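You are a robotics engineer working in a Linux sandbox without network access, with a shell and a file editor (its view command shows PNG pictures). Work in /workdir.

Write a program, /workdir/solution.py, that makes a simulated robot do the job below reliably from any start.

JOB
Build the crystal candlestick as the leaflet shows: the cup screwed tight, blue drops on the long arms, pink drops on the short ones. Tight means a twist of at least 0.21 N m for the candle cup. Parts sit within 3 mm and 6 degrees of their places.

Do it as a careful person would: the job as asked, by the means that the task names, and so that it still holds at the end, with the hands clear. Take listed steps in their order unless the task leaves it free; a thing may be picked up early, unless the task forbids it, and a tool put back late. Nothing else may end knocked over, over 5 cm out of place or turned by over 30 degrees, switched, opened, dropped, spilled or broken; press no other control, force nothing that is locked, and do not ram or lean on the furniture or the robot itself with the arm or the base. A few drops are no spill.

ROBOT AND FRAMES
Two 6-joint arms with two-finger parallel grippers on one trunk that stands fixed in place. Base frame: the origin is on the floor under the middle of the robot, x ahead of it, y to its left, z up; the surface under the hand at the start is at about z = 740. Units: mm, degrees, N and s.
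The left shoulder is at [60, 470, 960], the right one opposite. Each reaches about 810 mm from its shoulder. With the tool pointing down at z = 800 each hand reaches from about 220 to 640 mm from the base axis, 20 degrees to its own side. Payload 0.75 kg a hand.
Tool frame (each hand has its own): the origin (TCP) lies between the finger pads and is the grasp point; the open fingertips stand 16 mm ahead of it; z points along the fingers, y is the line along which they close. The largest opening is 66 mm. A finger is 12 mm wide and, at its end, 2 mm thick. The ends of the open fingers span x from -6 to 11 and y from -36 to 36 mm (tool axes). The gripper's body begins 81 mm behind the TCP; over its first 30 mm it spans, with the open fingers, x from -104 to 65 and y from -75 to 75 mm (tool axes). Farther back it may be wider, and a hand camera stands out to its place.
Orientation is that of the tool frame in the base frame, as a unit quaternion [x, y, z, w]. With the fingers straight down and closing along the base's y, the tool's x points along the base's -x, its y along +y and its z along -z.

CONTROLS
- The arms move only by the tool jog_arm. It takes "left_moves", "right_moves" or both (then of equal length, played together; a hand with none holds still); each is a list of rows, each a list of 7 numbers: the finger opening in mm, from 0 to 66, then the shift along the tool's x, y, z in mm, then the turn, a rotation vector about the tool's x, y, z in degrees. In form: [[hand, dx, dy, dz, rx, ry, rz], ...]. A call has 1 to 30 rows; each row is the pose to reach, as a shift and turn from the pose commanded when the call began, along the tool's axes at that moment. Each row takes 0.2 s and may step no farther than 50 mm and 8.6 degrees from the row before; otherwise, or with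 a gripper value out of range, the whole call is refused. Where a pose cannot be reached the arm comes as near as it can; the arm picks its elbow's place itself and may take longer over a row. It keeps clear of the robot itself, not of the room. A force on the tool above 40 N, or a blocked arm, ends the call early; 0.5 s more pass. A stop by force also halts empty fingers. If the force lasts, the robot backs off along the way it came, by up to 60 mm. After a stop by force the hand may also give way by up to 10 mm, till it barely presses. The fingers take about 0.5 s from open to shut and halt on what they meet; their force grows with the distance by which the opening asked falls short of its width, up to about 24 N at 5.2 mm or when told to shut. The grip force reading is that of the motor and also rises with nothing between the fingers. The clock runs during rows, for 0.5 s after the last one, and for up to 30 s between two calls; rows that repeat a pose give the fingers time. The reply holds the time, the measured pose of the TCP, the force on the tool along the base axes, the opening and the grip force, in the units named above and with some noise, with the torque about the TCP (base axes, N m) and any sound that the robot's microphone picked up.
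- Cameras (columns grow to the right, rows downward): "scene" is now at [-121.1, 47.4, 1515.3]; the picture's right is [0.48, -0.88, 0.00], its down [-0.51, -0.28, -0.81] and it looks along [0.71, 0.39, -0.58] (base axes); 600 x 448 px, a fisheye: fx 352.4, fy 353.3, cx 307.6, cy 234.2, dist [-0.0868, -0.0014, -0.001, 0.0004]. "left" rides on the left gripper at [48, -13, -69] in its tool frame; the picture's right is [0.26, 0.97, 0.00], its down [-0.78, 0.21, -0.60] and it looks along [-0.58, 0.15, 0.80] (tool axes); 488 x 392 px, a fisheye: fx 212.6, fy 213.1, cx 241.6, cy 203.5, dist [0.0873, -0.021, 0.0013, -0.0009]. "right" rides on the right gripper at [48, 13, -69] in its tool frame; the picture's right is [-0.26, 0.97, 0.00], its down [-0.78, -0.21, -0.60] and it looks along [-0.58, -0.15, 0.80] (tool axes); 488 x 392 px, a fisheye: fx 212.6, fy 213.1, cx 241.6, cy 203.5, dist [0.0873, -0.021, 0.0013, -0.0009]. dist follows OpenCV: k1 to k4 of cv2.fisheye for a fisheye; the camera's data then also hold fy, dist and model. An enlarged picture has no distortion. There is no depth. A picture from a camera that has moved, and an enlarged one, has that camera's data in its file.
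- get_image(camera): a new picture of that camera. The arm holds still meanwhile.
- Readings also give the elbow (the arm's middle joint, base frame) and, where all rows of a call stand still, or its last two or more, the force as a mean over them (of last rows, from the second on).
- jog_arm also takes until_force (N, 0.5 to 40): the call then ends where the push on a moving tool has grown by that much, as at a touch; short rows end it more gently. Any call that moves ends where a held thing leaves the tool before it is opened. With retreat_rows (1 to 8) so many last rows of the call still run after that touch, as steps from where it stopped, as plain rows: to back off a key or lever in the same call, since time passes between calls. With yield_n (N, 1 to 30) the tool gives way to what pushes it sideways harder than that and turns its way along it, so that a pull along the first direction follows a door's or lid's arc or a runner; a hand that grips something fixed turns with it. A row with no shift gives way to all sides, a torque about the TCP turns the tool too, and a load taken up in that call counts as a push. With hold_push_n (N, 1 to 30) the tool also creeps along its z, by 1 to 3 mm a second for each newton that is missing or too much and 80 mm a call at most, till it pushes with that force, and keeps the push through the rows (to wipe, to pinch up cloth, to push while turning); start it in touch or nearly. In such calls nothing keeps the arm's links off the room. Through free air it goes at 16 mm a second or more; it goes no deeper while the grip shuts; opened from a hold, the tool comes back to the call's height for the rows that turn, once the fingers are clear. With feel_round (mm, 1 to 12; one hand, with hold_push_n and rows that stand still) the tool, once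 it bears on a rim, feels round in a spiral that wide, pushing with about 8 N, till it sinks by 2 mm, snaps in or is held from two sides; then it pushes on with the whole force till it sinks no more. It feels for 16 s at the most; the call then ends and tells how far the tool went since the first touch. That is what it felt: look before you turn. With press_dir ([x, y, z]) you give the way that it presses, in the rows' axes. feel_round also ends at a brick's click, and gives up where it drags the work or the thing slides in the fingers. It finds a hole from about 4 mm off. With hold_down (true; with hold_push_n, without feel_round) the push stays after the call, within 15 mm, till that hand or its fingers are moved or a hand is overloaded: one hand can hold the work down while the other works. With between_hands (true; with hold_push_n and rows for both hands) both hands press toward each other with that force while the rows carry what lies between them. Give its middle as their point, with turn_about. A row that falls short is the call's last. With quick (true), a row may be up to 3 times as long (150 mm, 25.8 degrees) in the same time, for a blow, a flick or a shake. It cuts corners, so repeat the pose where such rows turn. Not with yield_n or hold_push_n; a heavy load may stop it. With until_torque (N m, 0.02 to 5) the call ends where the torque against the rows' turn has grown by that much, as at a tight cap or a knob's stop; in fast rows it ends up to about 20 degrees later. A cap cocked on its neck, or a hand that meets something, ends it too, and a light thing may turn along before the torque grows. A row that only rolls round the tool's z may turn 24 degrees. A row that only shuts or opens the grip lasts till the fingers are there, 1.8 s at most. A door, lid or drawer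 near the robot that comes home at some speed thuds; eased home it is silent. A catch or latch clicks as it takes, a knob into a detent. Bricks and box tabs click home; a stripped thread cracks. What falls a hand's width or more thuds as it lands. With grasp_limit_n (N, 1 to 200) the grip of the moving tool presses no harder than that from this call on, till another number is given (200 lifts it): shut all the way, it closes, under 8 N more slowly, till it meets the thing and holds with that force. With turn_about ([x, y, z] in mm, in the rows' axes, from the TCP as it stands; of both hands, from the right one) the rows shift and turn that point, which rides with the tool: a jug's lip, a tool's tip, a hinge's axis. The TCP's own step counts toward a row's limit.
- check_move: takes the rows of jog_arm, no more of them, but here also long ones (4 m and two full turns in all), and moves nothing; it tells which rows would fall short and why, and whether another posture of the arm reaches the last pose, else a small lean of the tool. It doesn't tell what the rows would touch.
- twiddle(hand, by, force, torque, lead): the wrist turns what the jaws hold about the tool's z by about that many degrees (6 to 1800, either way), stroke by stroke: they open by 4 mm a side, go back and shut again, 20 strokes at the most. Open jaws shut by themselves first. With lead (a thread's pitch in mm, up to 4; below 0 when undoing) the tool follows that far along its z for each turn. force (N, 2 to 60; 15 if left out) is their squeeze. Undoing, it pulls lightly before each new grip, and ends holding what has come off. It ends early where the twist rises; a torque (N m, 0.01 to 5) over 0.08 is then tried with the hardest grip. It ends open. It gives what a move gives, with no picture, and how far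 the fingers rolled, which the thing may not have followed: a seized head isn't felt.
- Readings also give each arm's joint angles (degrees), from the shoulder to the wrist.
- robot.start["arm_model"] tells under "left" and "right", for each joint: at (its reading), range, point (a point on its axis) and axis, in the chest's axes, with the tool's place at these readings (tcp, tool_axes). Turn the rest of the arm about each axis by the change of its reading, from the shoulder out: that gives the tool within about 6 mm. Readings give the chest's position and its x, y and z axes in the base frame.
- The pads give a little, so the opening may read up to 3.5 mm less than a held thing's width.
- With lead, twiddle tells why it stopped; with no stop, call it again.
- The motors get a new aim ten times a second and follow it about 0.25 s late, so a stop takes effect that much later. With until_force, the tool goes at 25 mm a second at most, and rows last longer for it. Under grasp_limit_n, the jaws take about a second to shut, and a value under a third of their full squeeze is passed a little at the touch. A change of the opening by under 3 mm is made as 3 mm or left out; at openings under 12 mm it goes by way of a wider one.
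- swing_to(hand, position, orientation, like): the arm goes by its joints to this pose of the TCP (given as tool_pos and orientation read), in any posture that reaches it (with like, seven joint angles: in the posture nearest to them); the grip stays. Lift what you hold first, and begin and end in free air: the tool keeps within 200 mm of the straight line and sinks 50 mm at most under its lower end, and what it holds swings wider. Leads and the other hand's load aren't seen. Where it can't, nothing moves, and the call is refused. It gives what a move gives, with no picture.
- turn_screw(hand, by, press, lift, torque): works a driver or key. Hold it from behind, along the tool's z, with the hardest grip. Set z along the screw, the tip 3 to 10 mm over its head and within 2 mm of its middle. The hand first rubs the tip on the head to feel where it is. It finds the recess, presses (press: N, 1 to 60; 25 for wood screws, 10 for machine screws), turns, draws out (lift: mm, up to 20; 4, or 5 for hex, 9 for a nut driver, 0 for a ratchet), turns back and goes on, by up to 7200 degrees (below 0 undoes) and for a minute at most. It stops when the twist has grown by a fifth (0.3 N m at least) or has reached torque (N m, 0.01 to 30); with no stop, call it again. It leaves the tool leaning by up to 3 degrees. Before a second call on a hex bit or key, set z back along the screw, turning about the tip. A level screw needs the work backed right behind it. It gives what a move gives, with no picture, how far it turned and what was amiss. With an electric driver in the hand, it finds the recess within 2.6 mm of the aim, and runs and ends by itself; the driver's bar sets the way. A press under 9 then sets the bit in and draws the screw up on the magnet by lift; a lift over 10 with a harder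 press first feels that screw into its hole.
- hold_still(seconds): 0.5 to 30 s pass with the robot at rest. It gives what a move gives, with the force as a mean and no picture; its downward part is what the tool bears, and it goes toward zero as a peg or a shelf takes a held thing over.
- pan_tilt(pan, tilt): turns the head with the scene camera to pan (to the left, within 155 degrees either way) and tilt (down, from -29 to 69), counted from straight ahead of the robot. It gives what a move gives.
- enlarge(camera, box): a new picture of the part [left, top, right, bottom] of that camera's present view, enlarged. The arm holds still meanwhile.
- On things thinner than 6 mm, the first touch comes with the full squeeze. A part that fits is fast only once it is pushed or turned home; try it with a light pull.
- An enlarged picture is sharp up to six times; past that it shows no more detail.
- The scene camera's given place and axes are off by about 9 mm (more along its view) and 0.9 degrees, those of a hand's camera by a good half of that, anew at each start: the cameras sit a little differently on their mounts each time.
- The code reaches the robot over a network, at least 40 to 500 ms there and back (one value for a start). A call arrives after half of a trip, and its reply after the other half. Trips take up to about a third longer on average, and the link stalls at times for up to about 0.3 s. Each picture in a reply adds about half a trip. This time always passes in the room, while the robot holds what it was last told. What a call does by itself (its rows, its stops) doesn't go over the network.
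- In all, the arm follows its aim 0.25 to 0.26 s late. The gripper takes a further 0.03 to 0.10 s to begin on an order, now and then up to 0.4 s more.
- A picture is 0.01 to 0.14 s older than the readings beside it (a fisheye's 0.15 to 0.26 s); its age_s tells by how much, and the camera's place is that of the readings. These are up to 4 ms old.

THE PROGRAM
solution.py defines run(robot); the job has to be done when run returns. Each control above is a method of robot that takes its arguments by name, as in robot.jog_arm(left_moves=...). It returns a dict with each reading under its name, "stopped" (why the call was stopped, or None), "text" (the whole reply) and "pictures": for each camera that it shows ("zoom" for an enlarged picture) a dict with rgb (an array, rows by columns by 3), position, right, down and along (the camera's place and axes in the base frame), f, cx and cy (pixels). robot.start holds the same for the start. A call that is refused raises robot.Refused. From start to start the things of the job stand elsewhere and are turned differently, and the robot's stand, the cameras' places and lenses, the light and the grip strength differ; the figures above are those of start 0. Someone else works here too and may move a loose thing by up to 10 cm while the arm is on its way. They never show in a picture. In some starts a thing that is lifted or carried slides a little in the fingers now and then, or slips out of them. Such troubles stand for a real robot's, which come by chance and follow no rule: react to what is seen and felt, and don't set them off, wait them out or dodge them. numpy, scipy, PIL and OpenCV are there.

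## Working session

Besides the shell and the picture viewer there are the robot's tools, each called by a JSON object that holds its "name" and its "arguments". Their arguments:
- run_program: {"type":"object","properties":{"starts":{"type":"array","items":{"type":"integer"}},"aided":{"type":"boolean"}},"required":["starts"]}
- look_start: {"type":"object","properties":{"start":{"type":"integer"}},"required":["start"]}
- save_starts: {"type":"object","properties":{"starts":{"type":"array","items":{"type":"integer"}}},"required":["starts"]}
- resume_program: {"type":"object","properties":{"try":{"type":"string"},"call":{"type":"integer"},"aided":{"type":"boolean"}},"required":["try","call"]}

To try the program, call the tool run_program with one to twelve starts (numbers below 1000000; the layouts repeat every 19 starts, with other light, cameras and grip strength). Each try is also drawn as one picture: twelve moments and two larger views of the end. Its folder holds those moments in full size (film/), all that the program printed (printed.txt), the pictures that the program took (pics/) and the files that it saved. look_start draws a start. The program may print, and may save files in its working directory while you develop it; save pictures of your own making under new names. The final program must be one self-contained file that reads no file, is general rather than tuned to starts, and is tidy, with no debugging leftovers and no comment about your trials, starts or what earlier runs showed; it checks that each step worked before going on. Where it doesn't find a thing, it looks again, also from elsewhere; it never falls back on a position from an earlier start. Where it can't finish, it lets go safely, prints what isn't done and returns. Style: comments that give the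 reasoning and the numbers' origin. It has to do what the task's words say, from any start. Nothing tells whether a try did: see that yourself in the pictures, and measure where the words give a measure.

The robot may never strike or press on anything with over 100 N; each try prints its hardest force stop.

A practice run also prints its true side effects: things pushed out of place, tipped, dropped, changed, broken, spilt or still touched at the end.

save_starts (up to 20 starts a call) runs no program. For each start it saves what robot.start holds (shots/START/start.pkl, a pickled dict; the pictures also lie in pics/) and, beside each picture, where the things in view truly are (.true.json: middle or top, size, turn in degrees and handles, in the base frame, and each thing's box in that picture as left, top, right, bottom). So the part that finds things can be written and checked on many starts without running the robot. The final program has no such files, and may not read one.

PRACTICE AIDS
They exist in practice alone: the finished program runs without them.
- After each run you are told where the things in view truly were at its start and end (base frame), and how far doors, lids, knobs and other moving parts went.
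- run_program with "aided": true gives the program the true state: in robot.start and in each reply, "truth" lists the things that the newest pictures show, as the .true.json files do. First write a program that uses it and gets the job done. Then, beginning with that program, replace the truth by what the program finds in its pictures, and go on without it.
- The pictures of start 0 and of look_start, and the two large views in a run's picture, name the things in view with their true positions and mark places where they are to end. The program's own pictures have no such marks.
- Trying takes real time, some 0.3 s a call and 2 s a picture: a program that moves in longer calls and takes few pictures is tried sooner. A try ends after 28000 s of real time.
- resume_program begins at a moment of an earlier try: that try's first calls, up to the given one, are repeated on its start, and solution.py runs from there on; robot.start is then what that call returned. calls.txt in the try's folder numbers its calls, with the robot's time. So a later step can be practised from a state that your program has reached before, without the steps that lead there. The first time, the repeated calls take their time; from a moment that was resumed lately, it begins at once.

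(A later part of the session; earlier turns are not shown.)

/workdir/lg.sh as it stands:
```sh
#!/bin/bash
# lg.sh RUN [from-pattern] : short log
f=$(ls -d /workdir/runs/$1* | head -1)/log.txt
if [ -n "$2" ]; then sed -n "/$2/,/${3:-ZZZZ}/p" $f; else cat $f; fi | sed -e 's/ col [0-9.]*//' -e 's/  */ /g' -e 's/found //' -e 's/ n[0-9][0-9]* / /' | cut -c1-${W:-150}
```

{"name": "run_program", "arguments": {"starts": [17], "aided": true}}

```text
start 17: the program ran to its end; ended at 1153 s after 555 calls; force stops 0; side effects: none; picture: runs/021_start17/film.png
truly, at the start (base frame, mm): candlestick foot middle [456.0, 48.0, 817.0], turned 53.0 degrees; round stem bead middle [307.0, -124.0, 761.0], turned 91.0 degrees; long stem bead middle [530.0, -365.0, 768.0], turned 90.0 degrees; hook crown middle [443.0, 260.0, 748.0], turned -77.0 degrees; candle middle [286.0, -273.0, 775.0], turned 117.0 degrees; long prism drop middle [371.0, -205.0, 789.0], turned 7.0 degrees; long prism drop middle [417.0, -199.0, 789.0], turned 7.0 degrees; long prism drop middle [462.0, -194.0, 789.0], turned 7.0 degrees; long prism drop middle [508.0, -189.0, 789.0], turned 7.0 degrees; short prism drop middle [421.0, -270.0, 778.0], turned 0.0 degrees; short prism drop middle [467.0, -270.0, 778.0], turned 0.0 degrees; short prism drop middle [513.0, -270.0, 778.0], turned 0.0 degrees; short prism drop middle [559.0, -270.0, 778.0], turned 0.0 degrees; candle cup middle [611.0, -47.0, 755.0], turned 107.0 degrees; drop holder middle [440.0, -197.0, 753.0], turned -83.0 degrees; drop holder middle [490.0, -270.0, 753.0], turned -90.0 degrees
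truly, at the end (base frame, mm): candlestick foot middle [342.0, 60.0, 817.0], turned 60.0 degrees; round stem bead middle [342.0, 60.0, 793.0], turned 156.0 degrees; long stem bead middle [342.0, 60.0, 842.0], turned 120.0 degrees; hook crown middle [342.0, 60.0, 878.0], turned -121.0 degrees; candle middle [341.0, 60.0, 934.0], turned 28.0 degrees; long prism drop middle [304.0, -5.0, 834.0], turned 59.0 degrees; long prism drop middle [409.0, 22.0, 834.0], turned 149.0 degrees; long prism drop middle [380.0, 128.0, 834.0], turned -121.0 degrees; long prism drop middle [275.0, 98.0, 834.0], turned -31.0 degrees; short prism drop middle [327.0, 113.0, 845.0], turned -75.0 degrees; short prism drop middle [393.0, 75.0, 845.0], turned -168.0 degrees; short prism drop middle [290.0, 46.0, 845.0], turned 14.0 degrees; short prism drop middle [356.0, 6.0, 845.0], turned 103.0 degrees; candle cup middle [342.0, 60.0, 901.0], turned 112.0 degrees; drop holder middle [489.0, -270.0, 753.0], turned -90.0 degrees; drop holder middle [439.0, -197.0, 753.0], turned -83.0 degrees
put on the cup: the cup is not where it was
The cup is tightened with 0.27 N m.
```

```bash
cd /workdir; W=170 ./lg.sh 021 'stand the foot' | grep -v 'settled\|MARK over' | awk '!/fit#/ || /REJ/' | sed -e "s/[,']//g" -e 's/\.0\b//g' | head -150
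```

```text
== call 54 t 107 MARK stand the foot within reach 1
site [345. 55. 740.] cost 2.1 left 503.4 right 597.4 []
== call 54 t 107 take foot left tilt 10
 width 8.5
== call 63 t 132 set down foot
== call 70 t 145 MARK put on the round bead 2
== call 70 t 145 take round bead left tilt 30
 width 43.9
== call 79 t 164 bring round bead
 down to 146 is at [ 0.6 0.7 145.7] [-0.2 -0.8 2.6] TRUE [-1. 1.] z 146 yaw 94 tilt 2/0 foot [335 55] 44
 down to 133 is at [ 1.4 0.3 132.6] [-0.8 -0.1 3.2] TRUE [0. 0.] z 133 yaw 95 tilt 2/0 foot [335 55] 44
 down to 48 is at [ 1.7 0.5 49.4] [2.1 -3.2 3.4] TRUE [0. 0.] z 50 yaw 95 tilt 2/0 foot [335 55] 44
== call 99 t 196 MARK put on the long bead 3
== call 99 t 196 take long bead right tilt 20
 width 33.1
== call 108 t 220 bring long bead
 down to 146 is at [ 0.1 0. 147.3] [0.2 2.3 3.4] TRUE [-1. -2.] z 148 yaw 61 tilt 3/0 foot [335 55] 44
 down to 133 is at [ -0.9 -0.3 133.2] [-0.8 -1 2.1] TRUE [-2. -2.] z 134 yaw 61 tilt 3/1 foot [335 55] 44
 down to 74 is at [-0.1 -0.1 74.4] [0.8 0.8 3.3] TRUE [ 0. -1.] z 75 yaw 61 tilt 1/1 foot [334 54] 44
== call 130 t 257 MARK put on the crown 4
== call 130 t 257 take crown left tilt 0
 width 21.4
== call 139 t 282 bring crown
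 down to 146 is at [ 0.2 0.2 148.6] [1.1 -1.9 2.7] TRUE [0. 0.] z 148 yaw -180 tilt 0/0 foot [335 55] 44
 down to 133 is at [ 0.2 0.3 134.6] [1.9 -2.1 2.6] TRUE [0. 0.] z 135 yaw -180 tilt 0/0 foot [335 55] 44
 down to 130 is at [ 0.1 0.5 130. ] [1.2 -2.9 6] TRUE [0. 0.] z 130 yaw -180 tilt 0/0 foot [335 55] 44
== call 162 t 316 MARK put on the cup 5
== call 162 t 316 take cup right tilt 40
 fit#64 right cup 0.00 mah 0 REJECTED [ 0.1 -0.1 0.3 0. 0. -0. ] 
 fit#65 right cup 0.00 mah 0 REJECTED [ 0.1 0.1 0.2 0. 0. -0. ] 
== call 168 t 333 SETBACK the cup is not where it was
 fit#67 scene cup 0.00 mah 0 REJECTED [ 0.1 -0.6 -3.8 0. -0. -0. ] 
survey cup 1 [557. -34. 740.]
== call 171 t 341 take cup right tilt 30
 width 28.2
== call 179 t 361 bring cup
 down to 150 is at [ -0.2 -1.2 150.4] [-1.2 -1.8 5.6] TRUE [0. 0.] z 149.5 yaw 80 tilt 0/0 foot [335 55] 45
== call 194 t 382 MARK screw the cup tight 6
 stroke -149.7 TRUE [0. 0.] z 149.5 yaw 133 tilt 0/0 foot [335 55] 45
 stroke -149.9 TRUE [0. 0.] z 148.5 yaw -166 tilt 0/0 foot [335 55] 44
 stroke -149.8 TRUE [-1. 0.] z 147.5 yaw -95 tilt 0/0 foot [335 55] 44
 stroke -149.9 TRUE [0. 0.] z 146.5 yaw -44 tilt 0/0 foot [334 55] 44
 call {until_torque: 0.1} STOP: stopped in row 17 (left hand): the torque grew by the amount asked; the commanded pose is now the measured one F [-1.2 1.2 -0.4] T [-0
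 stroke -95.4 TRUE [0. 0.] z 145.5 yaw 71 tilt 0/0 foot [335 55] 44
== call 257 t 543 MARK seated None
 twist lag 0.207 read 0.24 [4.9 -6.3 12.2] 28.1 33.3
 twist lag 0.252 read 0.26 [4.6 -7 13.2] 28.1 32.9
 twist lag 0.328 read 0.29 [5.1 -7.5 13] 28.1 33.1
 tightened 0.26622191412206386 TRUE [0. 0.] z 145.5 yaw 65 tilt 0/0 foot [335 55] 44
== call 272 t 570 MARK hang blue drop 1 7
== call 272 t 570 MARK drop cost 0.3 hook 6 None
== call 272 t 570 take blue right tilt 0
 width 18.8
 before TRUE r-L 9.4 off -1.2 ringz 6 yaw -1 tilt 1/0
 threaded TRUE r-L -7.6 off -0.1 ringz 4 yaw -1 tilt 1/0
 lowered TRUE r-L -8.3 off -0.8 ringz -3 yaw -1 tilt 1/0
 released TRUE r-L -7.6 off -0.1 ringz -5 yaw -1 tilt 2/0
== call 296 t 614 MARK hang blue drop 2 8
== call 296 t 614 MARK drop cost 1.4 hook 0 None
== call 296 t 614 take blue right tilt 20
 width 18.8
 before TRUE r-L 10.1 off -1.9 ringz 5 yaw -2 tilt 2/0
 threaded TRUE r-L -7.6 off -1.5 ringz 6 yaw -1 tilt 2/0
 lowered TRUE r-L -6.9 off -0.8 ringz -2 yaw -2 tilt 2/0
 released TRUE r-L -6.2 off -0.1 ringz -5 yaw -1 tilt 2/0
== call 320 t 656 MARK hang blue drop 3 9
== call 320 t 656 turn by 120
== call 336 t 700 MARK drop cost 0.6 hook 2 None
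== call 336 t 700 take blue right tilt 0
 width 18.8
 before TRUE r-L 10.4 off -1.5 ringz 5 yaw -2 tilt 1/0
 threaded TRUE r-L -7.5 off -1 ringz 6 yaw -2 tilt 1/0
 lowered TRUE r-L -6.6 off -1.5 ringz -5 yaw -2 tilt 1/0
 released TRUE r-L -6.2 off -0.6 ringz -5 yaw -1 tilt 3/0
== call 360 t 748 MARK hang blue drop 4 10
== call 360 t 748 turn by 105
 fit#112 left crown 0.57 mah 7.4 REJECTED [ 0.4 -2.1 -1.2 -0. -11.5 15.5] 
 fit#113 left crown 0.22 mah 9.1 REJECTED [ -3.8 0.2 0.1 0. 8.9 -12. ] 
 fit#114 left crown 0.54 mah 4.8 REJECTED [ 0.5 -2.4 -1.3 0. 6.4 -8.6] 
 fit#115 left crown 0.54 mah 0.4 REJECTED [ 0.4 -2.4 -1.2 -0. 0.4 -0.6] 
 fit#116 left crown 0.54 mah 3.7 REJECTED [ 0.4 -2.3 -1.4 -0. -5.5 7.5] 
 fit#117 left crown 0.16 mah 5.4 REJECTED [-0.6 4.9 3.7 0. -6.1 8.2] 
== call 374 t 786 MARK drop cost 1 hook 4 None
== call 374 t 786 take blue right tilt 10
 width 18.9
 before TRUE r-L 11.8 off -2.5 ringz 4 yaw -1 tilt 1/0
 threaded TRUE r-L -7.6 off -1.3 ringz 7 yaw -1 tilt 1/0
 lowered TRUE r-L -7.6 off -1.3 ringz -5 yaw -1 tilt 1/0
 released TRUE r-L -7 off -0.5 ringz -5 yaw 0 tilt 3/0
== call 398 t 836 MARK hang pink drop 1 11
== call 398 t 836 MARK drop cost 0.3 hook 3 None
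== call 398 t 836 take pink right tilt 0
 width 18.9
 before TRUE r-L 11.6 off -0 ringz 5 yaw 1 tilt 1/0
 threaded TRUE r-L -7.5 off -0.4 ringz 5 yaw 1 tilt 1/0
 lowered TRUE r-L -6.6 off -0.2 ringz -3 yaw 0 tilt 1/0
 released TRUE r-L -7.7 off 0.6 ringz -5 yaw 0 tilt 2/0
== call 422 t 881 MARK hang pink drop 2 12
== call 422 t 881 MARK drop cost 1.4 hook 1 None
== call 422 t 881 take pink right tilt 20
 width 18.6
 before TRUE r-L 9.6 off -0.3 ringz 5 yaw -2 tilt 1/0
 threaded TRUE r-L -9.7 off 0.4 ringz 3 yaw -2 tilt 1/0
 lowered TRUE r-L -9.8 off 1.4 ringz -4 yaw -1 tilt 1/0
 released TRUE r-L -8.8 off 1.5 ringz -5 yaw -3 tilt 3/0
== call 447 t 926 MARK hang pink drop 3 13
== call 447 t 926 turn by 90
== call 461 t 965 MARK drop cost 0.4 hook 5 None
== call 461 t 965 take pink right tilt 0
 width 18.6
 before TRUE r-L 10.2 off -1.3 ringz 4 yaw -1 tilt 2/0
 threaded TRUE r-L -7.8 off 0.3 ringz 4 yaw -1 tilt 2/0
 lowered TRUE r-L -7.9 off -0.7 ringz -5 yaw -1 tilt 2/0
 released TRUE r-L -7.8 off 0.3 ringz -5 yaw -1 tilt 3/0
== call 486 t 1012 MARK hang pink drop 4 14
== call 486 t 1012 turn by 75
== call 498 t 1047 MARK drop cost 0.6 hook 7 None
== call 498 t 1047 take pink right tilt 10
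 width 18.8
 before TRUE r-L 10.3 off -0.7 ringz 3 yaw -3 tilt 2/0
 threaded TRUE r-L -7.2 off -0.2 ringz 4 yaw -2 tilt 2/0
 lowered TRUE r-L -7.4 off -1.2 ringz -5 yaw -2 tilt 1/0
 released TRUE r-L -6.2 off -0.5 ringz -5 yaw -2 tilt 4/0
== call 525 t 1097 MARK put in the candle 15
== call 525 t 1097 take candle right tilt 20
 width 19.1
== call 533 t 1114 bring candle
 down to 170 is at [ -0.4 0.8 169.7] [0.5 3.4 3.8] TRUE [-2. -1.] z 167.5 yaw -31 tilt 1/0 foot [342 60] 60
 down to 160 is at [ 0.1 0.8 160.6] [0.7 -0.2 7.2] TRUE [-2. -1.] z 158.5 yaw -32 tilt 1/0 foot [342 60] 60
== call 551 t 1142 MARK look it over 16
```

```bash
cd /workdir && ls && wc -l src/*.py
```

```text
build.py
dev
lg.sh
mont.py
pics
resume.py
runs
shots
solution.py
src
start0
sub.py
  152 src/a_head.py
  127 src/b_shapes.py
  214 src/c_see.py
  298 src/d_world.py
  116 src/e_survey.py
  255 src/f_hand.py
  185 src/g_plan.py
  166 src/h_bench.py
  273 src/i_job.py
   79 src/z_dbg.py
 1865 total
```

```bash
cd /workdir && cat src/a_head.py src/b_shapes.py
```

```text
"""Builds the crystal candlestick of the leaflet.

The arms' readings are off by millimetres and degrees, so nothing is taken on trust: the outlines
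of the parts are fitted in enlarged pictures, and one Kalman filter learns from these fits where
the parts are and how arms and cameras differ from their readings. All lengths are in mm and all
angles in radians, unless multiplied by DEG.
"""
import itertools

import cv2
import numpy as np
from scipy.spatial import ConvexHull
from scipy.spatial.transform import Rotation

DEG = np.pi / 180
TABLE = 740.0
X, Y, Z = np.eye(3)
SIDES = ('left', 'right')


class Setback(Exception):
    """A step did not work out; the message says what was seen or felt."""


# ---------------------------------------------------------------- frames

def turn(vector):
    return cv2.Rodrigues(np.asarray(vector, float))[0]


def frame(place=(0, 0, 0), axes=np.eye(3)):
    pose = np.eye(4)
    pose[:3, :3], pose[:3, 3] = axes, place
    return pose


def inverse(pose):
    return frame(-pose[:3, 3] @ pose[:3, :3], pose[:3, :3].T)


def carry(pose, points):
    return np.asarray(points, float) @ pose[:3, :3].T + pose[:3, 3]


def shifted(pose, shift):
    return frame(pose[:3, 3] + shift, pose[:3, :3])


def nudged(pose, twist):
    """The pose shifted by twist[:3] and turned by twist[3:] about its own origin."""
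    return frame(pose[:3, 3] + twist[:3], turn(twist[3:]) @ pose[:3, :3])


def between(first, second):
    """The twist that nudges the first pose into the second."""
    spin = Rotation.from_matrix(second[:3, :3] @ first[:3, :3].T).as_rotvec()
    return np.r_[second[:3, 3] - first[:3, 3], spin]


def upright(place, yaw=0.0):
    return frame(place, turn(yaw * Z))


def heading(vector):
    return np.arctan2(vector[1], vector[0])


def level(angle):
    return np.array([np.cos(angle), np.sin(angle), 0.0])


def on_table(pose):
    """The pose set straight and onto the table."""
    return upright([pose[0, 3], pose[1, 3], TABLE], heading(pose[:, 0]))


def wrapped(angle, period=2 * np.pi):
    return (angle + period / 2) % period - period / 2


def lean_of(pose):
    return np.arccos(np.clip(pose[2, 2], -1, 1))


def tool_axes(yaw, tilt):
    """Fingers closing level and leaning by tilt toward the heading yaw, the camera behind them."""
    return turn(yaw * Z) @ turn(-tilt * Y) @ np.diag([-1.0, 1.0, -1.0])


def lever(point, axes=np.eye(3)):
    """Maps a twist about this point, along these axes, to the same twist about the origin."""
    matrix = np.zeros((6, 6))
    matrix[:3, :3] = matrix[3:, 3:] = axes
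    matrix[:3, 3:] = np.cross(point, axes.T).T
    return matrix


def spread(shift, spin):
    """Standard deviations of a twist from mm and degrees, one or three of each."""
    return np.r_[np.ones(3) * shift, np.ones(3) * spin * DEG]


# ---------------------------------------------------------------- arm geometry

# From robot.start["arm_model"]: shoulder to elbow to wrist to TCP. The elbow sits 60 mm off the
# upper arm's line, which bends the zero of two joints by 11.2 degrees.
UPPER_ARM, FOREARM, HAND, ELBOW_BEND = 305.9, 300.0, 199.7, 11.22 * DEG
SHOULDER = {'left': np.array([60.0, 470.0, 960.0]), 'right': np.array([60.0, -470.0, 960.0])}
MIRROR = {'left': -1, 'right': 1}
# The joints' ranges less a margin. The wrist stays bent, because its two rolls line up at zero.
JOINT_LOW = np.array([-120, -95, 14, -100, 14, -168]) * DEG
JOINT_HIGH = np.array([120, 67, 150, 100, 120, 168]) * DEG


def forward(side, q):
    """The tool's pose, and a point on and the direction of each joint's axis."""
    sign, shoulder = MIRROR[side], SHOULDER[side]
    upper = turn(sign * q[0] * Z) @ turn((q[1] + ELBOW_BEND) * Y)
    elbow = shoulder + UPPER_ARM * upper[:, 2]
    fore = upper @ turn((q[2] - ELBOW_BEND) * Y) @ turn(sign * q[3] * Z)
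    wrist = elbow + FOREARM * fore[:, 2]
    tool = fore @ turn(q[4] * Y) @ turn(sign * q[5] * Z)
    points = np.array([shoulder, shoulder, elbow, wrist, wrist, wrist])
    axes = np.array([sign * Z, upper[:, 1], upper[:, 1], sign * fore[:, 2], fore[:, 1],
                     sign * tool[:, 2]])
    return frame(wrist + HAND * tool[:, 2], tool), points, axes


def joints_for(side, pose):
    """Joint angles, elbow up, for this pose; beyond its reach the elbow comes out straight."""
    sign = MIRROR[side]
    wrist = pose[:3, 3] - HAND * pose[:3, 2] - SHOULDER[side]
    bend = np.arccos(np.clip((wrist @ wrist - UPPER_ARM ** 2 - FOREARM ** 2)
                             / (2 * UPPER_ARM * FOREARM), -1, 1))
    pitch = (np.arctan2(np.hypot(wrist[0], wrist[1]), wrist[2])
             - np.arctan2(FOREARM * np.sin(bend), UPPER_ARM + FOREARM * np.cos(bend)))
    rest = (turn(heading(wrist) * Z) @ turn((pitch + bend) * Y)).T @ pose[:3, :3]
    return np.array([sign * heading(wrist), pitch - ELBOW_BEND, bend + ELBOW_BEND,
                     sign * heading(rest[:, 2]), np.arccos(np.clip(rest[2, 2], -1, 1)),
                     sign * np.arctan2(rest[2, 1], -rest[2, 0])])


def gravity_load(tool, points, axes, payload=0.0):
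    """Rough weight torque on each joint in N m, for links of about 1 kg each."""
    masses = ((1.0, (points[0] + points[2]) / 2, 2), (1.0, (points[2] + points[3]) / 2, 3),
              (1.0, carry(tool, [10, 0, -110]), 6), (payload, tool[:3, 3], 6))
    load = np.zeros(6)
    for mass, centre, count in masses:
        load[:count] -= 0.00981 * mass * np.cross(axes, centre - points)[:count, 2]
    return load


# ---------------------------------------------------------------- shapes
# Measured in enlarged pictures. A part's origin is the middle of its underside.

class Piece:
    """A convex solid of one colour. Its true edges may lie `rough` off, as rounded ones do."""

    def __init__(self, colour, corners, rough=0.05):
        self.colour, self.rough, self.corners = colour, rough, np.asarray(corners, float)
        self.planes = np.unique(ConvexHull(self.corners).equations.round(5), axis=0)
        self.centre = self.corners.mean(0)
        self.radius = np.linalg.norm(self.corners - self.centre, axis=1).max()

    def entry(self, eye, rays):
        """How far along each ray, in ray lengths, it enters the piece; infinite if it misses."""
        rate = rays @ self.planes[:, :3].T + 1e-12
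        meet = -(self.planes[:, :3] @ eye + self.planes[:, 3]) / rate
        enter = np.where(rate < 0, meet, -np.inf).max(1)
        leave = np.where(rate > 0, meet, np.inf).min(1)
        return np.where((enter < leave) & (leave > 0), enter, np.inf)

    def distance(self, points):
        """A lower bound of each point's distance; negative inside."""
        return (points @ self.planes[:, :3].T + self.planes[:, 3]).max(-1)


def lathe(profile, sides=24):
    return np.array([radius * level(2 * np.pi * k / sides) + height * Z
                     for radius, height in profile for k in range(sides)])


def block(xs, ys, zs):
    return np.array(list(itertools.product(xs, ys, zs)), float)


STEM_TOP, KEY_TOP, CROWN_SEAT, COLLAR_TOP = 153.0, 145.0, 130.0, 32.0
HUB_HEIGHT, RING_RADIUS, WIRE = 16.0, 10.0, 1.15
ARM_LENGTH = {'blue': 84.0, 'pink': 62.0}
DROP_HEIGHT = {'blue': 82.0, 'pink': 60.0}
DROP_PITCH, DROP_FOOTING = 46.0, 8.0    # a holder's holes: their spacing and their floor


def crown_pieces():
    pieces = [Piece('gold', lathe([(11.5, 0), (11.5, 15.3), (10.8, HUB_HEIGHT)]))]
    for k in range(8):
        end, width = ARM_LENGTH['pink' if k % 2 else 'blue'], (-1.4, 1.4)
        for xs, zs in (((11, end), (0, 3)), ((end - 3, end), (3, 8)),
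                       ((end - 16, end - 13), (3, 7))):
            pieces.append(Piece('gold', block(xs, width, zs) @ turn(k * 45 * DEG * Z).T))
    return pieces


def drop_pieces(colour):
    """The prism, its cap and the ring, which stands in the y-z plane."""
    top = DROP_HEIGHT[colour]
    pieces = [Piece(colour, lathe([(1, 0), (6.8, 10), (6.8, top - 28), (4.2, top - 25.7)], 12),
                    rough=0.25),
              Piece('gold', lathe([(4.2, top - 25.7), (1.7, top - 19.5)], 12))]
    section = lathe([(WIRE, 0)], 8) + (RING_RADIUS - WIRE) * Y
    for k in range(16):
        ends = np.vstack([section @ turn(step * np.pi / 8 * X).T for step in (k, k + 1)])
        pieces.append(Piece('gold', ends + (top - RING_RADIUS) * Z))
    return pieces


SHAPES = {
    'foot': [Piece('dark', block((-50, 50), (-50, 50), (0, 21)), rough=0.8),
             Piece('gold', lathe([(20, 21), (20, 24), (10, COLLAR_TOP)]), rough=0.6),
             Piece('gold', lathe([(4.4, COLLAR_TOP), (4.4, 130)], 16)),
             Piece('gold', block((-3.1, 3.1), (-3.1, 3.1), (130, KEY_TOP))),
             Piece('gold', lathe([(3, KEY_TOP), (3, STEM_TOP - 1), (2.2, STEM_TOP)], 16))],
    # The beads have 12 and 10 facets; these are their mean radii.
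    'round bead': [Piece('purple', lathe([(10.9, 0), (19.6, 6), (23.7, 15), (23.7, 27),
                                          (19.6, 36), (10.9, 42)]), rough=0.3)],
    'long bead': [Piece('teal', lathe([(8.9, 0), (13.8, 8.5), (16.7, 21), (16.7, 35),
                                       (13.8, 47.5), (8.9, 56)]), rough=0.3)],
    'crown': crown_pieces(),
    'cup': [Piece('gold', lathe([(9.5, 0), (9.5, 9.5)])),
            Piece('gold', lathe([(10, 9.5), (14.5, 14.5), (15.1, 31)]), rough=0.2)],
    'candle': [Piece('red', lathe([(10.5, 0), (10.5, 61), (4, 68)]))],
    'blue': drop_pieces('blue'),
    'pink': drop_pieces('pink'),
    'holder': [Piece('wood', block((-95, 95), (-22, 22), (0, 26)))],
}
HOLES = [frame([(k - 1.5) * DROP_PITCH, 0, DROP_FOOTING]) for k in range(4)]
for _colour, _height in DROP_HEIGHT.items():
    # From afar, a full holder is known by the four prisms that stick out of it.
    _prism = lathe([(6.8, 26 - DROP_FOOTING), (6.8, _height - 28), (4.2, _height - 25.7)], 12)
    SHAPES[_colour + ' row'] = [Piece(_colour, carry(hole, _prism), rough=0.5) for hole in HOLES]


def surface_points(pieces, spacing=8.0):
    """Points all over a shape, to keep the hand away from."""
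    points = []
    for piece in pieces:
        grid = block(*(np.linspace(low, high, int((high - low) / spacing) + 2)
                       for low, high in zip(piece.corners.min(0), piece.corners.max(0))))
        points += [piece.corners, grid[abs(piece.distance(grid)) < 2]]
    points = np.vstack(points)
    return points[np.unique(np.round(points / 6), axis=0, return_index=True)[1]]


SURFACES = {kind: surface_points(pieces) for kind, pieces in SHAPES.items()}
HULLS = {kind: Piece('hull', points) for kind, points in SURFACES.items()}
RADIUS = {kind: np.hypot(points[:, 0], points[:, 1]).max() for kind, points in SURFACES.items()}

# One finger in the tool frame, y counted outward from its pad: the tapering tip, and the arch
# behind it, which only hides things and bumps into them.
FINGER_TIP = np.vstack([block((-2.4, 7.5), (0, 2), [16]),
                        [[-16.4, 3.9, -25], [12.2, 3.9, -25], [-7.4, 20, -25], [15.9, 19.7, -25]]])
FINGER_ARCH = np.vstack([FINGER_TIP[4:], block((-24, 24), (4, 40), (-50, -81))])
FINGERS = {sign: [Piece('finger', FINGER_TIP * [1, sign, 1]),
                  Piece('finger', FINGER_ARCH * [1, sign, 1])] for sign in (-1, 1)}
# The gripper's body as the manual gives it, and the camera that stands out from it.
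HAND_BODY = [Piece('finger', block((-104, 65), (-75, 75), (-81, -111))),
             Piece('finger', block((-104, 75), (-75, 75), (-111, -230))),
             Piece('finger', block((30, 72), (-36, 36), (-60, -111)))]


# The robot's own platform, which juts out toward the table.
PLATFORM = Piece('finger', block((-400, 180), (-700, 700), (600, 838)))


def finger_solids(tool, opening):
    return [(piece, tool @ frame(sign * opening / 2 * Y))
            for sign, pieces in FINGERS.items() for piece in pieces]
```

```bash
cd /workdir && cat src/c_see.py src/d_world.py
```

```text
# ---------------------------------------------------------------- pictures

# Hue, half its range (degrees) and the saturation from which a colour counts fully, once the
# picture is divided by the table's colour.
COLOURS = {'gold': (40, 24, 0.5), 'purple': (280, 36, 0.28), 'teal': (190, 24, 0.28),
           'blue': (205, 28, 0.35), 'pink': (344, 22, 0.42), 'red': (2, 17, 0.55)}


def table_colour(rgb):
    """The commonest colour among the brighter pixels, which is the table's."""
    pixels = cv2.resize(rgb, (80, 80), interpolation=cv2.INTER_AREA).reshape(-1, 3) + 1.0
    pixels = pixels[pixels[:, 1] >= np.percentile(pixels[:, 1], 50)]
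    tint = pixels / pixels[:, 1:2]
    centre = np.median(tint, axis=0)
    for width in (0.1, 0.05, 0.03):
        weight = np.exp(-0.5 * ((tint - centre) ** 2).sum(1) / width ** 2) + 1e-12
        centre = weight @ tint / weight.sum()
    return centre


def camera_pose(data):
    axes = np.array([data['right'], data['down'], data['along']], float).T
    return frame(data['position'], Rotation.from_matrix(axes).as_matrix())


def fisheye_pixels(data, points):
    """Where points given in the camera's axes lie in its plain picture."""
    off_axis = np.hypot(points[:, 0], points[:, 1]) + 1e-9
    angle = np.arctan2(off_axis, points[:, 2])
    bent = angle * np.polyval(np.r_[data['dist'][::-1], 1], angle ** 2)
    return ([data['cx'], data['cy']]
            + points[:, :2] * (bent / off_axis)[:, None] * [data['f'], data['fy']])


def sample(image, pixels):
    pixels = np.asarray(pixels, np.float32)
    return cv2.remap(image, pixels[..., 0], pixels[..., 1], cv2.INTER_LINEAR,
                     borderMode=cv2.BORDER_REPLICATE)


class Picture:
    """An enlarged picture, scaled so that the lit table is about 1 in all three colours."""

    def __init__(self, camera, data, white):
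        self.camera = camera
        self.focal, self.middle = data['f'], np.array([data['cx'], data['cy']])
        rgb = (data['rgb'] / white).astype(np.float32)
        self.rgb = rgb / max(float(np.percentile(rgb[::4, ::4, 1], 85)), 20.0)
        self.size = np.array(rgb.shape[1::-1])
        self.hsv = cv2.cvtColor(cv2.GaussianBlur(self.rgb, (0, 0), 0.8) + 0.02, cv2.COLOR_RGB2HSV)
        self.cache = {}

    def project(self, points):
        """Pixels of points given in the camera's axes."""
        return self.middle + self.focal * points[..., :2] / np.maximum(points[..., 2:], 1.0)

    def inside(self, pixels, border=4):
        return ((pixels >= border) & (pixels < self.size - border)).all(-1)

    def mask(self, colour):
        """From 0 to 1, how much each pixel has this colour."""
        if colour not in self.cache:
            hue, saturation, value = cv2.split(self.hsv)
            if colour in COLOURS:
                middle, width, full = COLOURS[colour]
                mask = (np.clip((width - abs(wrapped(hue - middle, 360))) / 8, 0, 1)
                        * np.clip(2 * saturation / full - 1, 0, 1))
            else:
                mask = np.clip((0.62 - value) / 0.25, 0, 1) * np.clip(3 - 5 * saturation, 0, 1)
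            self.cache[colour] = mask.astype(np.float32)
        return self.cache[colour]

    def slope(self, colour, blur):
        """The blurred mask's gradient, of length 1 at a clean edge."""
        if (colour, blur) not in self.cache:
            soft = cv2.GaussianBlur(self.mask(colour), (0, 0), blur)
            self.cache[colour, blur] = cv2.merge(
                [cv2.Sobel(soft, -1, dx, 1 - dx, scale=np.hypot(blur, 0.8) * 2.5 / 8)
                 for dx in (1, 0)])
        return self.cache[colour, blur]


class Outline:
    """Points along the visible outline of some solids, all given in the camera's axes."""

    def __init__(self, picture, solids, others, pivot, keep=None):
        self.picture = picture
        found = [self.trace(piece, pose) for piece, pose in solids]
        self.points, self.normals = (np.vstack([part[k] for part in found]) for k in (0, 1))
        counts = [len(part[0]) for part in found]
        self.colours = np.repeat([piece.colour for piece, _ in solids], counts)
        rough = np.repeat([piece.rough for piece, _ in solids], counts)
        self.blur = np.hypot(0.6, rough * picture.focal / self.points[:, 2])    # pixels
        self.pixels = picture.project(self.points)
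        self.select(picture.inside(self.pixels) & (self.points[:, 2] > 20))
        if keep:
            self.select(keep(self.points))
        self.select(~self.hidden(solids + others))
        # How each pixel moves under a twist of the solids about the pivot.
        x, y, z = self.points.T
        by_shift = picture.focal * np.array([[1 / z, 0 * z, -x / z ** 2],
                                             [0 * z, 1 / z, -y / z ** 2]]).transpose(2, 0, 1)
        by_spin = np.cross((self.points - pivot)[:, None], by_shift)
        self.motion = np.concatenate([by_shift, by_spin], axis=2)
        self.across = np.einsum('ni,nij->nj', self.normals, self.motion)

    def __len__(self):
        return len(self.points)

    def select(self, chosen):
        for name in ('points', 'normals', 'colours', 'blur', 'pixels'):
            setattr(self, name, getattr(self, name)[chosen])

    def trace(self, piece, pose, spacing=4.0):
        """Evenly spaced points round one solid's silhouette, with their outward normals."""
        corners = carry(pose, piece.corners)
        pixels = self.picture.project(corners)
        hull = cv2.convexHull(pixels.astype(np.float32), returnPoints=False)[:, 0]
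        ahead = np.roll(hull, -1)
        edges = pixels[ahead] - pixels[hull]
        lengths = np.hypot(*edges.T) + 1e-9
        run = np.r_[0, np.cumsum(lengths)]
        stops = np.arange(spacing / 2, run[-1], max(spacing, run[-1] / 600))
        k = np.searchsorted(run, stops) - 1
        share = ((stops - run[k]) / lengths[k])[:, None]
        first, second = corners[hull[k]], corners[ahead[k]]
        # Even steps in the picture are even steps in the inverse of depth.
        near, far = (1 - share) / np.maximum(first[:, 2:], 1), share / np.maximum(second[:, 2:], 1)
        return (near * first + far * second) / (near + far), edges[k, ::-1] * [1, -1] / lengths[k, None]

    def hidden(self, solids):
        """Points with something in front of them, or with their own colour just outside."""
        outside = (self.pixels + 2 * self.normals - self.picture.middle) / self.picture.focal
        rays = np.c_[outside, np.ones(len(self))] * self.points[:, 2:]
        ways = rays / np.linalg.norm(rays, axis=1, keepdims=True)
        hidden = np.zeros(len(self), bool)
        for piece, pose in solids:
            centre = carry(pose, piece.centre)
            near = np.flatnonzero(centre @ centre - (ways @ centre) ** 2 < piece.radius ** 2)
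            if len(near):
                depth = piece.entry(-pose[:3, 3] @ pose[:3, :3], rays[near] @ pose[:3, :3])
                hidden[near] |= (depth < 1) | (np.isfinite(depth) & (self.colours[near] == piece.colour))
        return hidden

    def search(self, doubt, random):
        """The twist within this covariance that lays the outline best on its colours' borders.

        Random twists are scored on ever sharper masks, each round breeding from the best.
        """
        some = random.permutation(len(self))[:130]
        pixels, normals, colours = self.pixels[some], self.normals[some], self.colours[some]

        def score(twists, blur):
            moved = pixels + np.einsum('nij,hj->hni', self.motion[some], twists, optimize=True)
            slopes = [(sample(self.picture.slope(colour, blur), moved[:, colours == colour])
                       * normals[colours == colour]).sum(2) for colour in sorted(set(colours))]
            return np.clip(-np.hstack(slopes), -0.3, 0.7).mean(1)

        reach = np.sqrt(np.trace(self.across.T @ self.across @ doubt) / len(self))
        blurs = [blur for blur in (12, 8, 5, 3, 2) if blur < reach / 1.5] + [1.2]
        return self.breed(np.zeros(6), 2 * doubt, doubt, blurs, score, random)

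    def settle(self, now, doubt, random, reach=7):
        """The like on edges of any colour, since facets seen at a grazing angle lose theirs."""
        steps, _, fitting = self.profiles(reach)
        fitting = np.sqrt(np.clip(fitting, 0, 0.4)).astype(np.float32)
        rows = np.arange(len(self))

        def score(twists, blur):
            soft = cv2.GaussianBlur(fitting, (13, 1), 2 * blur)
            columns = np.rint(((twists - now) @ self.across.T - steps[0]) * 2).astype(int)
            return 2 * soft[rows, np.clip(columns, 0, len(steps) - 1)].mean(1)

        first = np.linalg.inv(np.linalg.inv(doubt) + self.across.T @ self.across / len(self))
        return self.breed(now, first, doubt, (1.5, 1.0, 0.7), score, random)

    def breed(self, start, step, doubt, blurs, score, random):
        best, belief = start[None], np.linalg.inv(doubt)
        for blur in blurs:
            twists = np.vstack([best, best[random.integers(len(best), size=900)]
                                + random.standard_normal((900, 6)) @ np.linalg.cholesky(step).T])
            merit = score(twists, blur) - 0.004 * ((twists @ belief) * twists).sum(1)
            best = twists[np.argsort(-merit)[:12]]
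            step = np.linalg.inv(belief + self.across.T @ self.across / len(self) * 3 / blur ** 2)
        return best[0]

    def profiles(self, reach):
        """Along each point's normal: the contrast, and the part of it that suits the outline."""
        steps = np.arange(-reach - 2.5, reach + 2.6, 0.5)
        line = self.pixels[:, None] + steps[:, None] * self.normals[:, None]
        sideways = self.normals[:, None, ::-1] * [1, -1]
        shade = sum(sample(self.picture.rgb, line + k * sideways) for k in (-1, 0, 1)) / 3
        own = np.zeros(line.shape[:2])
        for colour in set(self.colours):
            chosen = self.colours == colour
            own[chosen] = sample(self.picture.mask(colour), line[chosen])
        contrast = np.linalg.norm(shade[:, 3:-7] - shade[:, 7:-3], axis=2)
        return steps[5:-5], contrast, contrast * (0.4 + 0.6 * own[:, :-10]) * (1 - 0.75 * own[:, 10:])

    def edges(self, reach):
        """For each point, how far out the nearest fitting edge lies (pixels) and its strength."""
        steps, contrast, fitting = self.profiles(reach)
        peak = (fitting * np.exp(-0.5 * (steps / reach) ** 2)).argmax(1)
        window = np.clip(peak[:, None] + np.arange(-2, 3), 0, len(steps) - 1)
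        weight = np.take_along_axis(contrast, window, 1) ** 3 + 1e-12
        return (weight * steps[window]).sum(1) / weight.sum(1), fitting[np.arange(len(self)), peak]

    def colour_share(self):
        """How much of the band just inside the outline has the right colour."""
        inner = self.pixels[:, None] - self.normals[:, None] * np.array([1.5, 3.0, 8.0])[:, None]
        return sum(sample(self.picture.mask(colour), inner[self.colours == colour]).max(1).sum()
                   for colour in set(self.colours)) / len(self)


# ---------------------------------------------------------------- what is known

# Doubt about a part (mm, degrees) that stands on the table, beyond that about x, y and yaw.
STANDING = spread([0, 0, 0.1], [0.15, 0.15, 0])
# The share by which a part's size in a picture misleads about its distance: facets, soft edges.
SIZE_DOUBT = {'round bead': 0.03, 'long bead': 0.035, 'blue': 0.02, 'pink': 0.02, 'cup': 0.015,
              'candle': 0.01}
# What the arm's model leaves unexplained; it is new after some 15 degrees of joint travel.
LOCAL_ERROR, LOCAL_SPAN = spread(0.5, 0.2), 15 * DEG


NOWHERE = frame([0, 0, -1000])     # where a part is kept while it can't be found


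class Filter:
    """Errors of all poses in one vector, with their covariance."""

    def __init__(self):
        self.x, self.cov = np.zeros(0), np.zeros((0, 0))

    def add(self, doubt):
        slot = slice(len(self.x), len(self.x) + len(doubt))
        self.x, self.cov = np.pad(self.x, (0, len(doubt))), np.pad(self.cov, (0, len(doubt)))
        self.fade(slot, 0, doubt)
        return slot

    def fade(self, slot, kept, doubt):
        """Keeps a share of these errors and adds new doubt to them."""
        self.x[slot] *= kept
        self.cov[slot] *= kept
        self.cov[:, slot] *= kept
        self.cov[slot, slot] += np.diag(np.square(doubt))

    def rates(self, slot, block_of_rates):
        """A 6 by n matrix: the twist about the origin for each unit of error."""
        rates = np.zeros((6, len(self.x)))
        rates[:, slot] = block_of_rates
        return rates


class Thing:
    """A part. Its parent is the hand that holds it, the part that it is built onto, or None."""

    def __init__(self, errors, kind, pose, doubt):
        self.errors, self.kind, self.slot = errors, kind, errors.add(doubt)
        self.base, self.parent = pose, None

    def put(self, pose, doubt, parent=None):
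        """Starts afresh from this pose, given in the parent's frame if there is one."""
        self.errors.fade(self.slot, 0, doubt)
        self.base, self.parent = pose, parent

    def loosen(self, doubt):
        self.errors.fade(self.slot, 1, doubt)

    @property
    def built_in(self):
        return isinstance(self.parent, Thing)

    @property
    def root(self):
        return self.parent.root if self.built_in else self

    @property
    def hand(self):
        return self.root.parent

    @property
    def own(self):
        return nudged(self.base, self.errors.x[self.slot])

    @property
    def pose(self):
        return self.parent.pose @ self.own if self.parent else self.own

    @property
    def place(self):
        return self.pose[:3, 3]

    @property
    def yaw(self):
        return heading(self.pose[:, 0])

    def rates(self):
        if not self.parent:
            return self.errors.rates(self.slot, lever(self.place))
        return (self.parent.rates()
                + self.errors.rates(self.slot, lever(self.place, self.parent.pose[:3, :3])))

    def solids(self):
        pose = self.pose
        return [(piece, pose) for piece in SHAPES[self.kind]]


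class HeadCamera:
    """The scene camera; the manual has it off by 9 mm and 0.9 degrees."""

    def __init__(self, errors, data):
        self.errors, self.name, self.lens = errors, 'scene', data
        self.slot, self.given, self.white = errors.add(spread(8, 0.7)), camera_pose(data), None

    @property
    def eye(self):
        return nudged(self.given, self.errors.x[self.slot])

    def eye_rates(self):
        return self.errors.rates(self.slot, lever(self.eye[:3, 3]))


class ArmModel:
    """Where an arm's tool and camera truly are for the joint angles q that it reads.

    The errors: each joint's zero and its bending under weight, the shoulder's pose, the camera's
    mount, and a small rest that changes from place to place.
    """

    def __init__(self, errors, side, start):
        self.errors, self.name, self.lens = errors, side, start['pictures'][side]
        self.white, self.payload, self.opening = None, 0.0, start[side + '_grip_width']
        self.q = self.seen_at = joints_for(side, self.pose_in(start))
        self.mount = inverse(self.pose_in(start)) @ camera_pose(self.lens)
        self.zeros = errors.add(np.array([0.7, 0.7, 0.7, 2.5, 2.5, 2.5]) * DEG)
        self.bending = errors.add(np.array([0, 0.06, 0.12, 0.6, 0.6, 0.6]) * DEG)
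        self.shoulder = errors.add(spread(5, 0.5))
        self.local = errors.add(LOCAL_ERROR)
        self.camera = errors.add(spread(3.5, 0.5))

    def pose_in(self, reply):
        return frame(reply[self.name + '_tool_pos'],
                     Rotation.from_quat(reply[self.name + '_orientation']).as_matrix())

    def age(self):
        """Before a picture: forgets the local error as far as the arm has moved since the last."""
        kept = np.exp(-0.5 * np.sum((self.q - self.seen_at) ** 2) / LOCAL_SPAN ** 2)
        kept = min(kept, 0.98)
        self.errors.fade(self.local, kept, LOCAL_ERROR * np.sqrt(1 - kept ** 2))
        self.seen_at = self.q

    def chain(self, q):
        x, shoulder = self.errors.x, frame(SHOULDER[self.name])
        load = gravity_load(*forward(self.name, q), self.payload)
        tool, points, axes = forward(self.name, q + x[self.zeros] + x[self.bending] * load)
        moved = nudged(shoulder, x[self.shoulder]) @ inverse(shoulder)
        return nudged(moved @ tool, x[self.local]), carry(moved, points), axes @ moved[:3, :3].T, load

    def tool_at(self, q):
        return self.chain(q)[0]

    def joints_to(self, tool):
        """The readings at which the tool truly has this pose."""
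        asked = tool
        for _ in range(4):
            q = joints_for(self.name, asked)
            asked = nudged(asked, between(self.tool_at(q), tool))
        return joints_for(self.name, asked)

    @property
    def tool(self):
        return self.tool_at(self.q)

    pose = tool     # the frame of what it holds

    @property
    def eye(self):
        return self.tool @ nudged(self.mount, self.errors.x[self.camera])

    def rates(self):
        tool, points, axes, load = self.chain(self.q)
        joints = np.c_[np.cross(points, axes), axes].T
        rates = self.errors.rates(self.zeros, joints)
        rates[:, self.bending] = joints * load
        rates[:, self.shoulder], rates[:, self.local] = lever(points[0]), lever(tool[:3, 3])
        return rates

    def eye_rates(self):
        return self.rates() + self.errors.rates(
            self.camera, lever(self.eye[:3, 3], self.tool[:3, :3]))


class Fingertips:
    """A hand's own fingertips as something to fit, which tells where its camera sits."""

    kind = 'fingers'

    def __init__(self, hand):
        self.hand, self.rates = hand, hand.rates

    @property
    def pose(self):
        return self.hand.tool

    def solids(self):
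        return finger_solids(self.hand.tool, self.hand.opening)[::2]


class World:
    """The parts and the cameras, and the fit that corrects them by a picture."""

    def __init__(self):
        self.errors, self.things, self.arms = Filter(), [], {}
        self.random = np.random.default_rng(0)
        self.clutter = np.zeros((0, 3))

    def add(self, kind, pose, doubt):
        self.things.append(Thing(self.errors, kind, pose, doubt))
        return self.things[-1]

    def all(self, kind):
        return [thing for thing in self.things if thing.kind == kind]

    def obstacles(self, skip=()):
        return np.vstack([self.clutter] + [carry(thing.pose, SURFACES[thing.kind])
                                           for thing in self.things
                                           if thing not in skip and not thing.hand])

    def outline(self, picture, thing, pivot, extra):
        """The thing's outline as now expected, nudged by a further twist about the pivot."""
        view = inverse(picture.camera.eye)
        centre = carry(view @ thing.pose, pivot)
        moved = nudged(frame(centre), extra) @ frame(-centre) @ view
        others = [solid for other in self.things if other is not thing for solid in other.solids()]
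        others, keep = others + [(PLATFORM, np.eye(4))], None
        if thing.kind == 'fingers':
            # Only the foremost 30 mm of a finger are as straight as its model.
            def keep(points):
                return abs(carry(inverse(view @ thing.pose), points)[:, 2] - 1) < 17
        else:
            others += [solid for arm in self.arms.values()
                       for solid in finger_solids(arm.tool, arm.opening)]
        return Outline(picture, [(piece, moved @ pose) for piece, pose in thing.solids()],
                       [(piece, view @ pose) for piece, pose in others], centre, keep)

    def fit(self, picture, thing, least=0.5):
        """Corrects everything by the thing's outline, if at least that share of it is found.

        This is an iterated Kalman update. What the picture tells is the twist of the thing against
        the camera; a little of it is put down to the picture alone (extra).
        """
        errors, camera = self.errors, picture.camera
        before, extra = errors.x.copy(), np.zeros(6)
        pivot = np.zeros(3) if thing.kind == 'fingers' else HULLS[thing.kind].centre
        found = 0.0
        for stage in ('search', 'settle', 3, 2.5):
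            outline = self.outline(picture, thing, pivot, extra)
            if len(outline) < 20:
                found = 0.0
                break
            eye, centre = camera.eye, carry(thing.pose, pivot)
            rates = np.linalg.solve(lever(centre, eye[:3, :3]), thing.rates() - camera.eye_rates())
            ray = np.r_[carry(inverse(eye), centre), 0, 0, 0]
            pixel = ray[2] / picture.focal / RADIUS.get(thing.kind, 20)
            own_doubt = (np.diag(spread(0.05 + 0.0003 * ray[2], 0.15) ** 2)
                         + np.outer(ray, ray) * (SIZE_DOUBT.get(thing.kind, 0.003) ** 2 + pixel ** 2))
            doubt = rates @ errors.cov @ rates.T + own_doubt
            now = rates @ (errors.x - before) + extra
            if stage == 'search':
                twist = outline.search(doubt, self.random)
            elif stage == 'settle':
                twist = outline.settle(now, doubt, self.random)
            else:
                offset, contrast = outline.edges(stage)
                miss = offset
                for _ in range(5):
                    # Neighbouring points err alike, so a whole outline counts as 40 at most.
                    weight = (np.clip(contrast / 0.15, 0, 1) ** 2 * min(1, 40 / len(outline))
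                              / (outline.blur * (1 + (miss / 2.5 / outline.blur) ** 2)) ** 2)
                    told = outline.across.T * weight @ outline.across
                    twist = np.linalg.solve(np.linalg.inv(doubt) + told,
                                            outline.across.T @ (weight * offset) + told @ now)
                    miss = offset - outline.across @ (twist - now)
                found = np.average((abs(miss) < 2 * outline.blur) & (contrast > 0.04),
                                   weights=1 / outline.blur)
            pull = np.linalg.solve(doubt, twist)
            errors.x, extra = before + errors.cov @ rates.T @ pull, own_doubt @ pull
        share = outline.colour_share() if found else 0.0
        good = found >= least and share >= 0.5 and pull @ twist < 40
        DBG.fit(picture, thing, outline, found, good, locals())  #D
        if not good:
            errors.x = before
            return 0.0
        gain = errors.cov @ rates.T
        errors.cov = errors.cov - gain @ np.linalg.solve(np.eye(6) + told @ doubt, told) @ gain.T
        errors.cov = (errors.cov + errors.cov.T) / 2
        return found * share

    def best_fit(self, picture, thing, poses, doubt, least=0.5):
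        """Tries the thing (or what it is built onto) in each pose: (merit, best pose found)."""
        errors, root, best = self.errors, thing.root, (0.0, None)
        saved = errors.x.copy(), errors.cov.copy(), root.base
        for pose in poses:
            root.put(pose, doubt)
            merit = self.fit(picture, thing, least)
            if merit > best[0]:
                best = merit, root.pose
            errors.x, errors.cov, root.base = saved[0].copy(), saved[1].copy(), saved[2]
        return best
```

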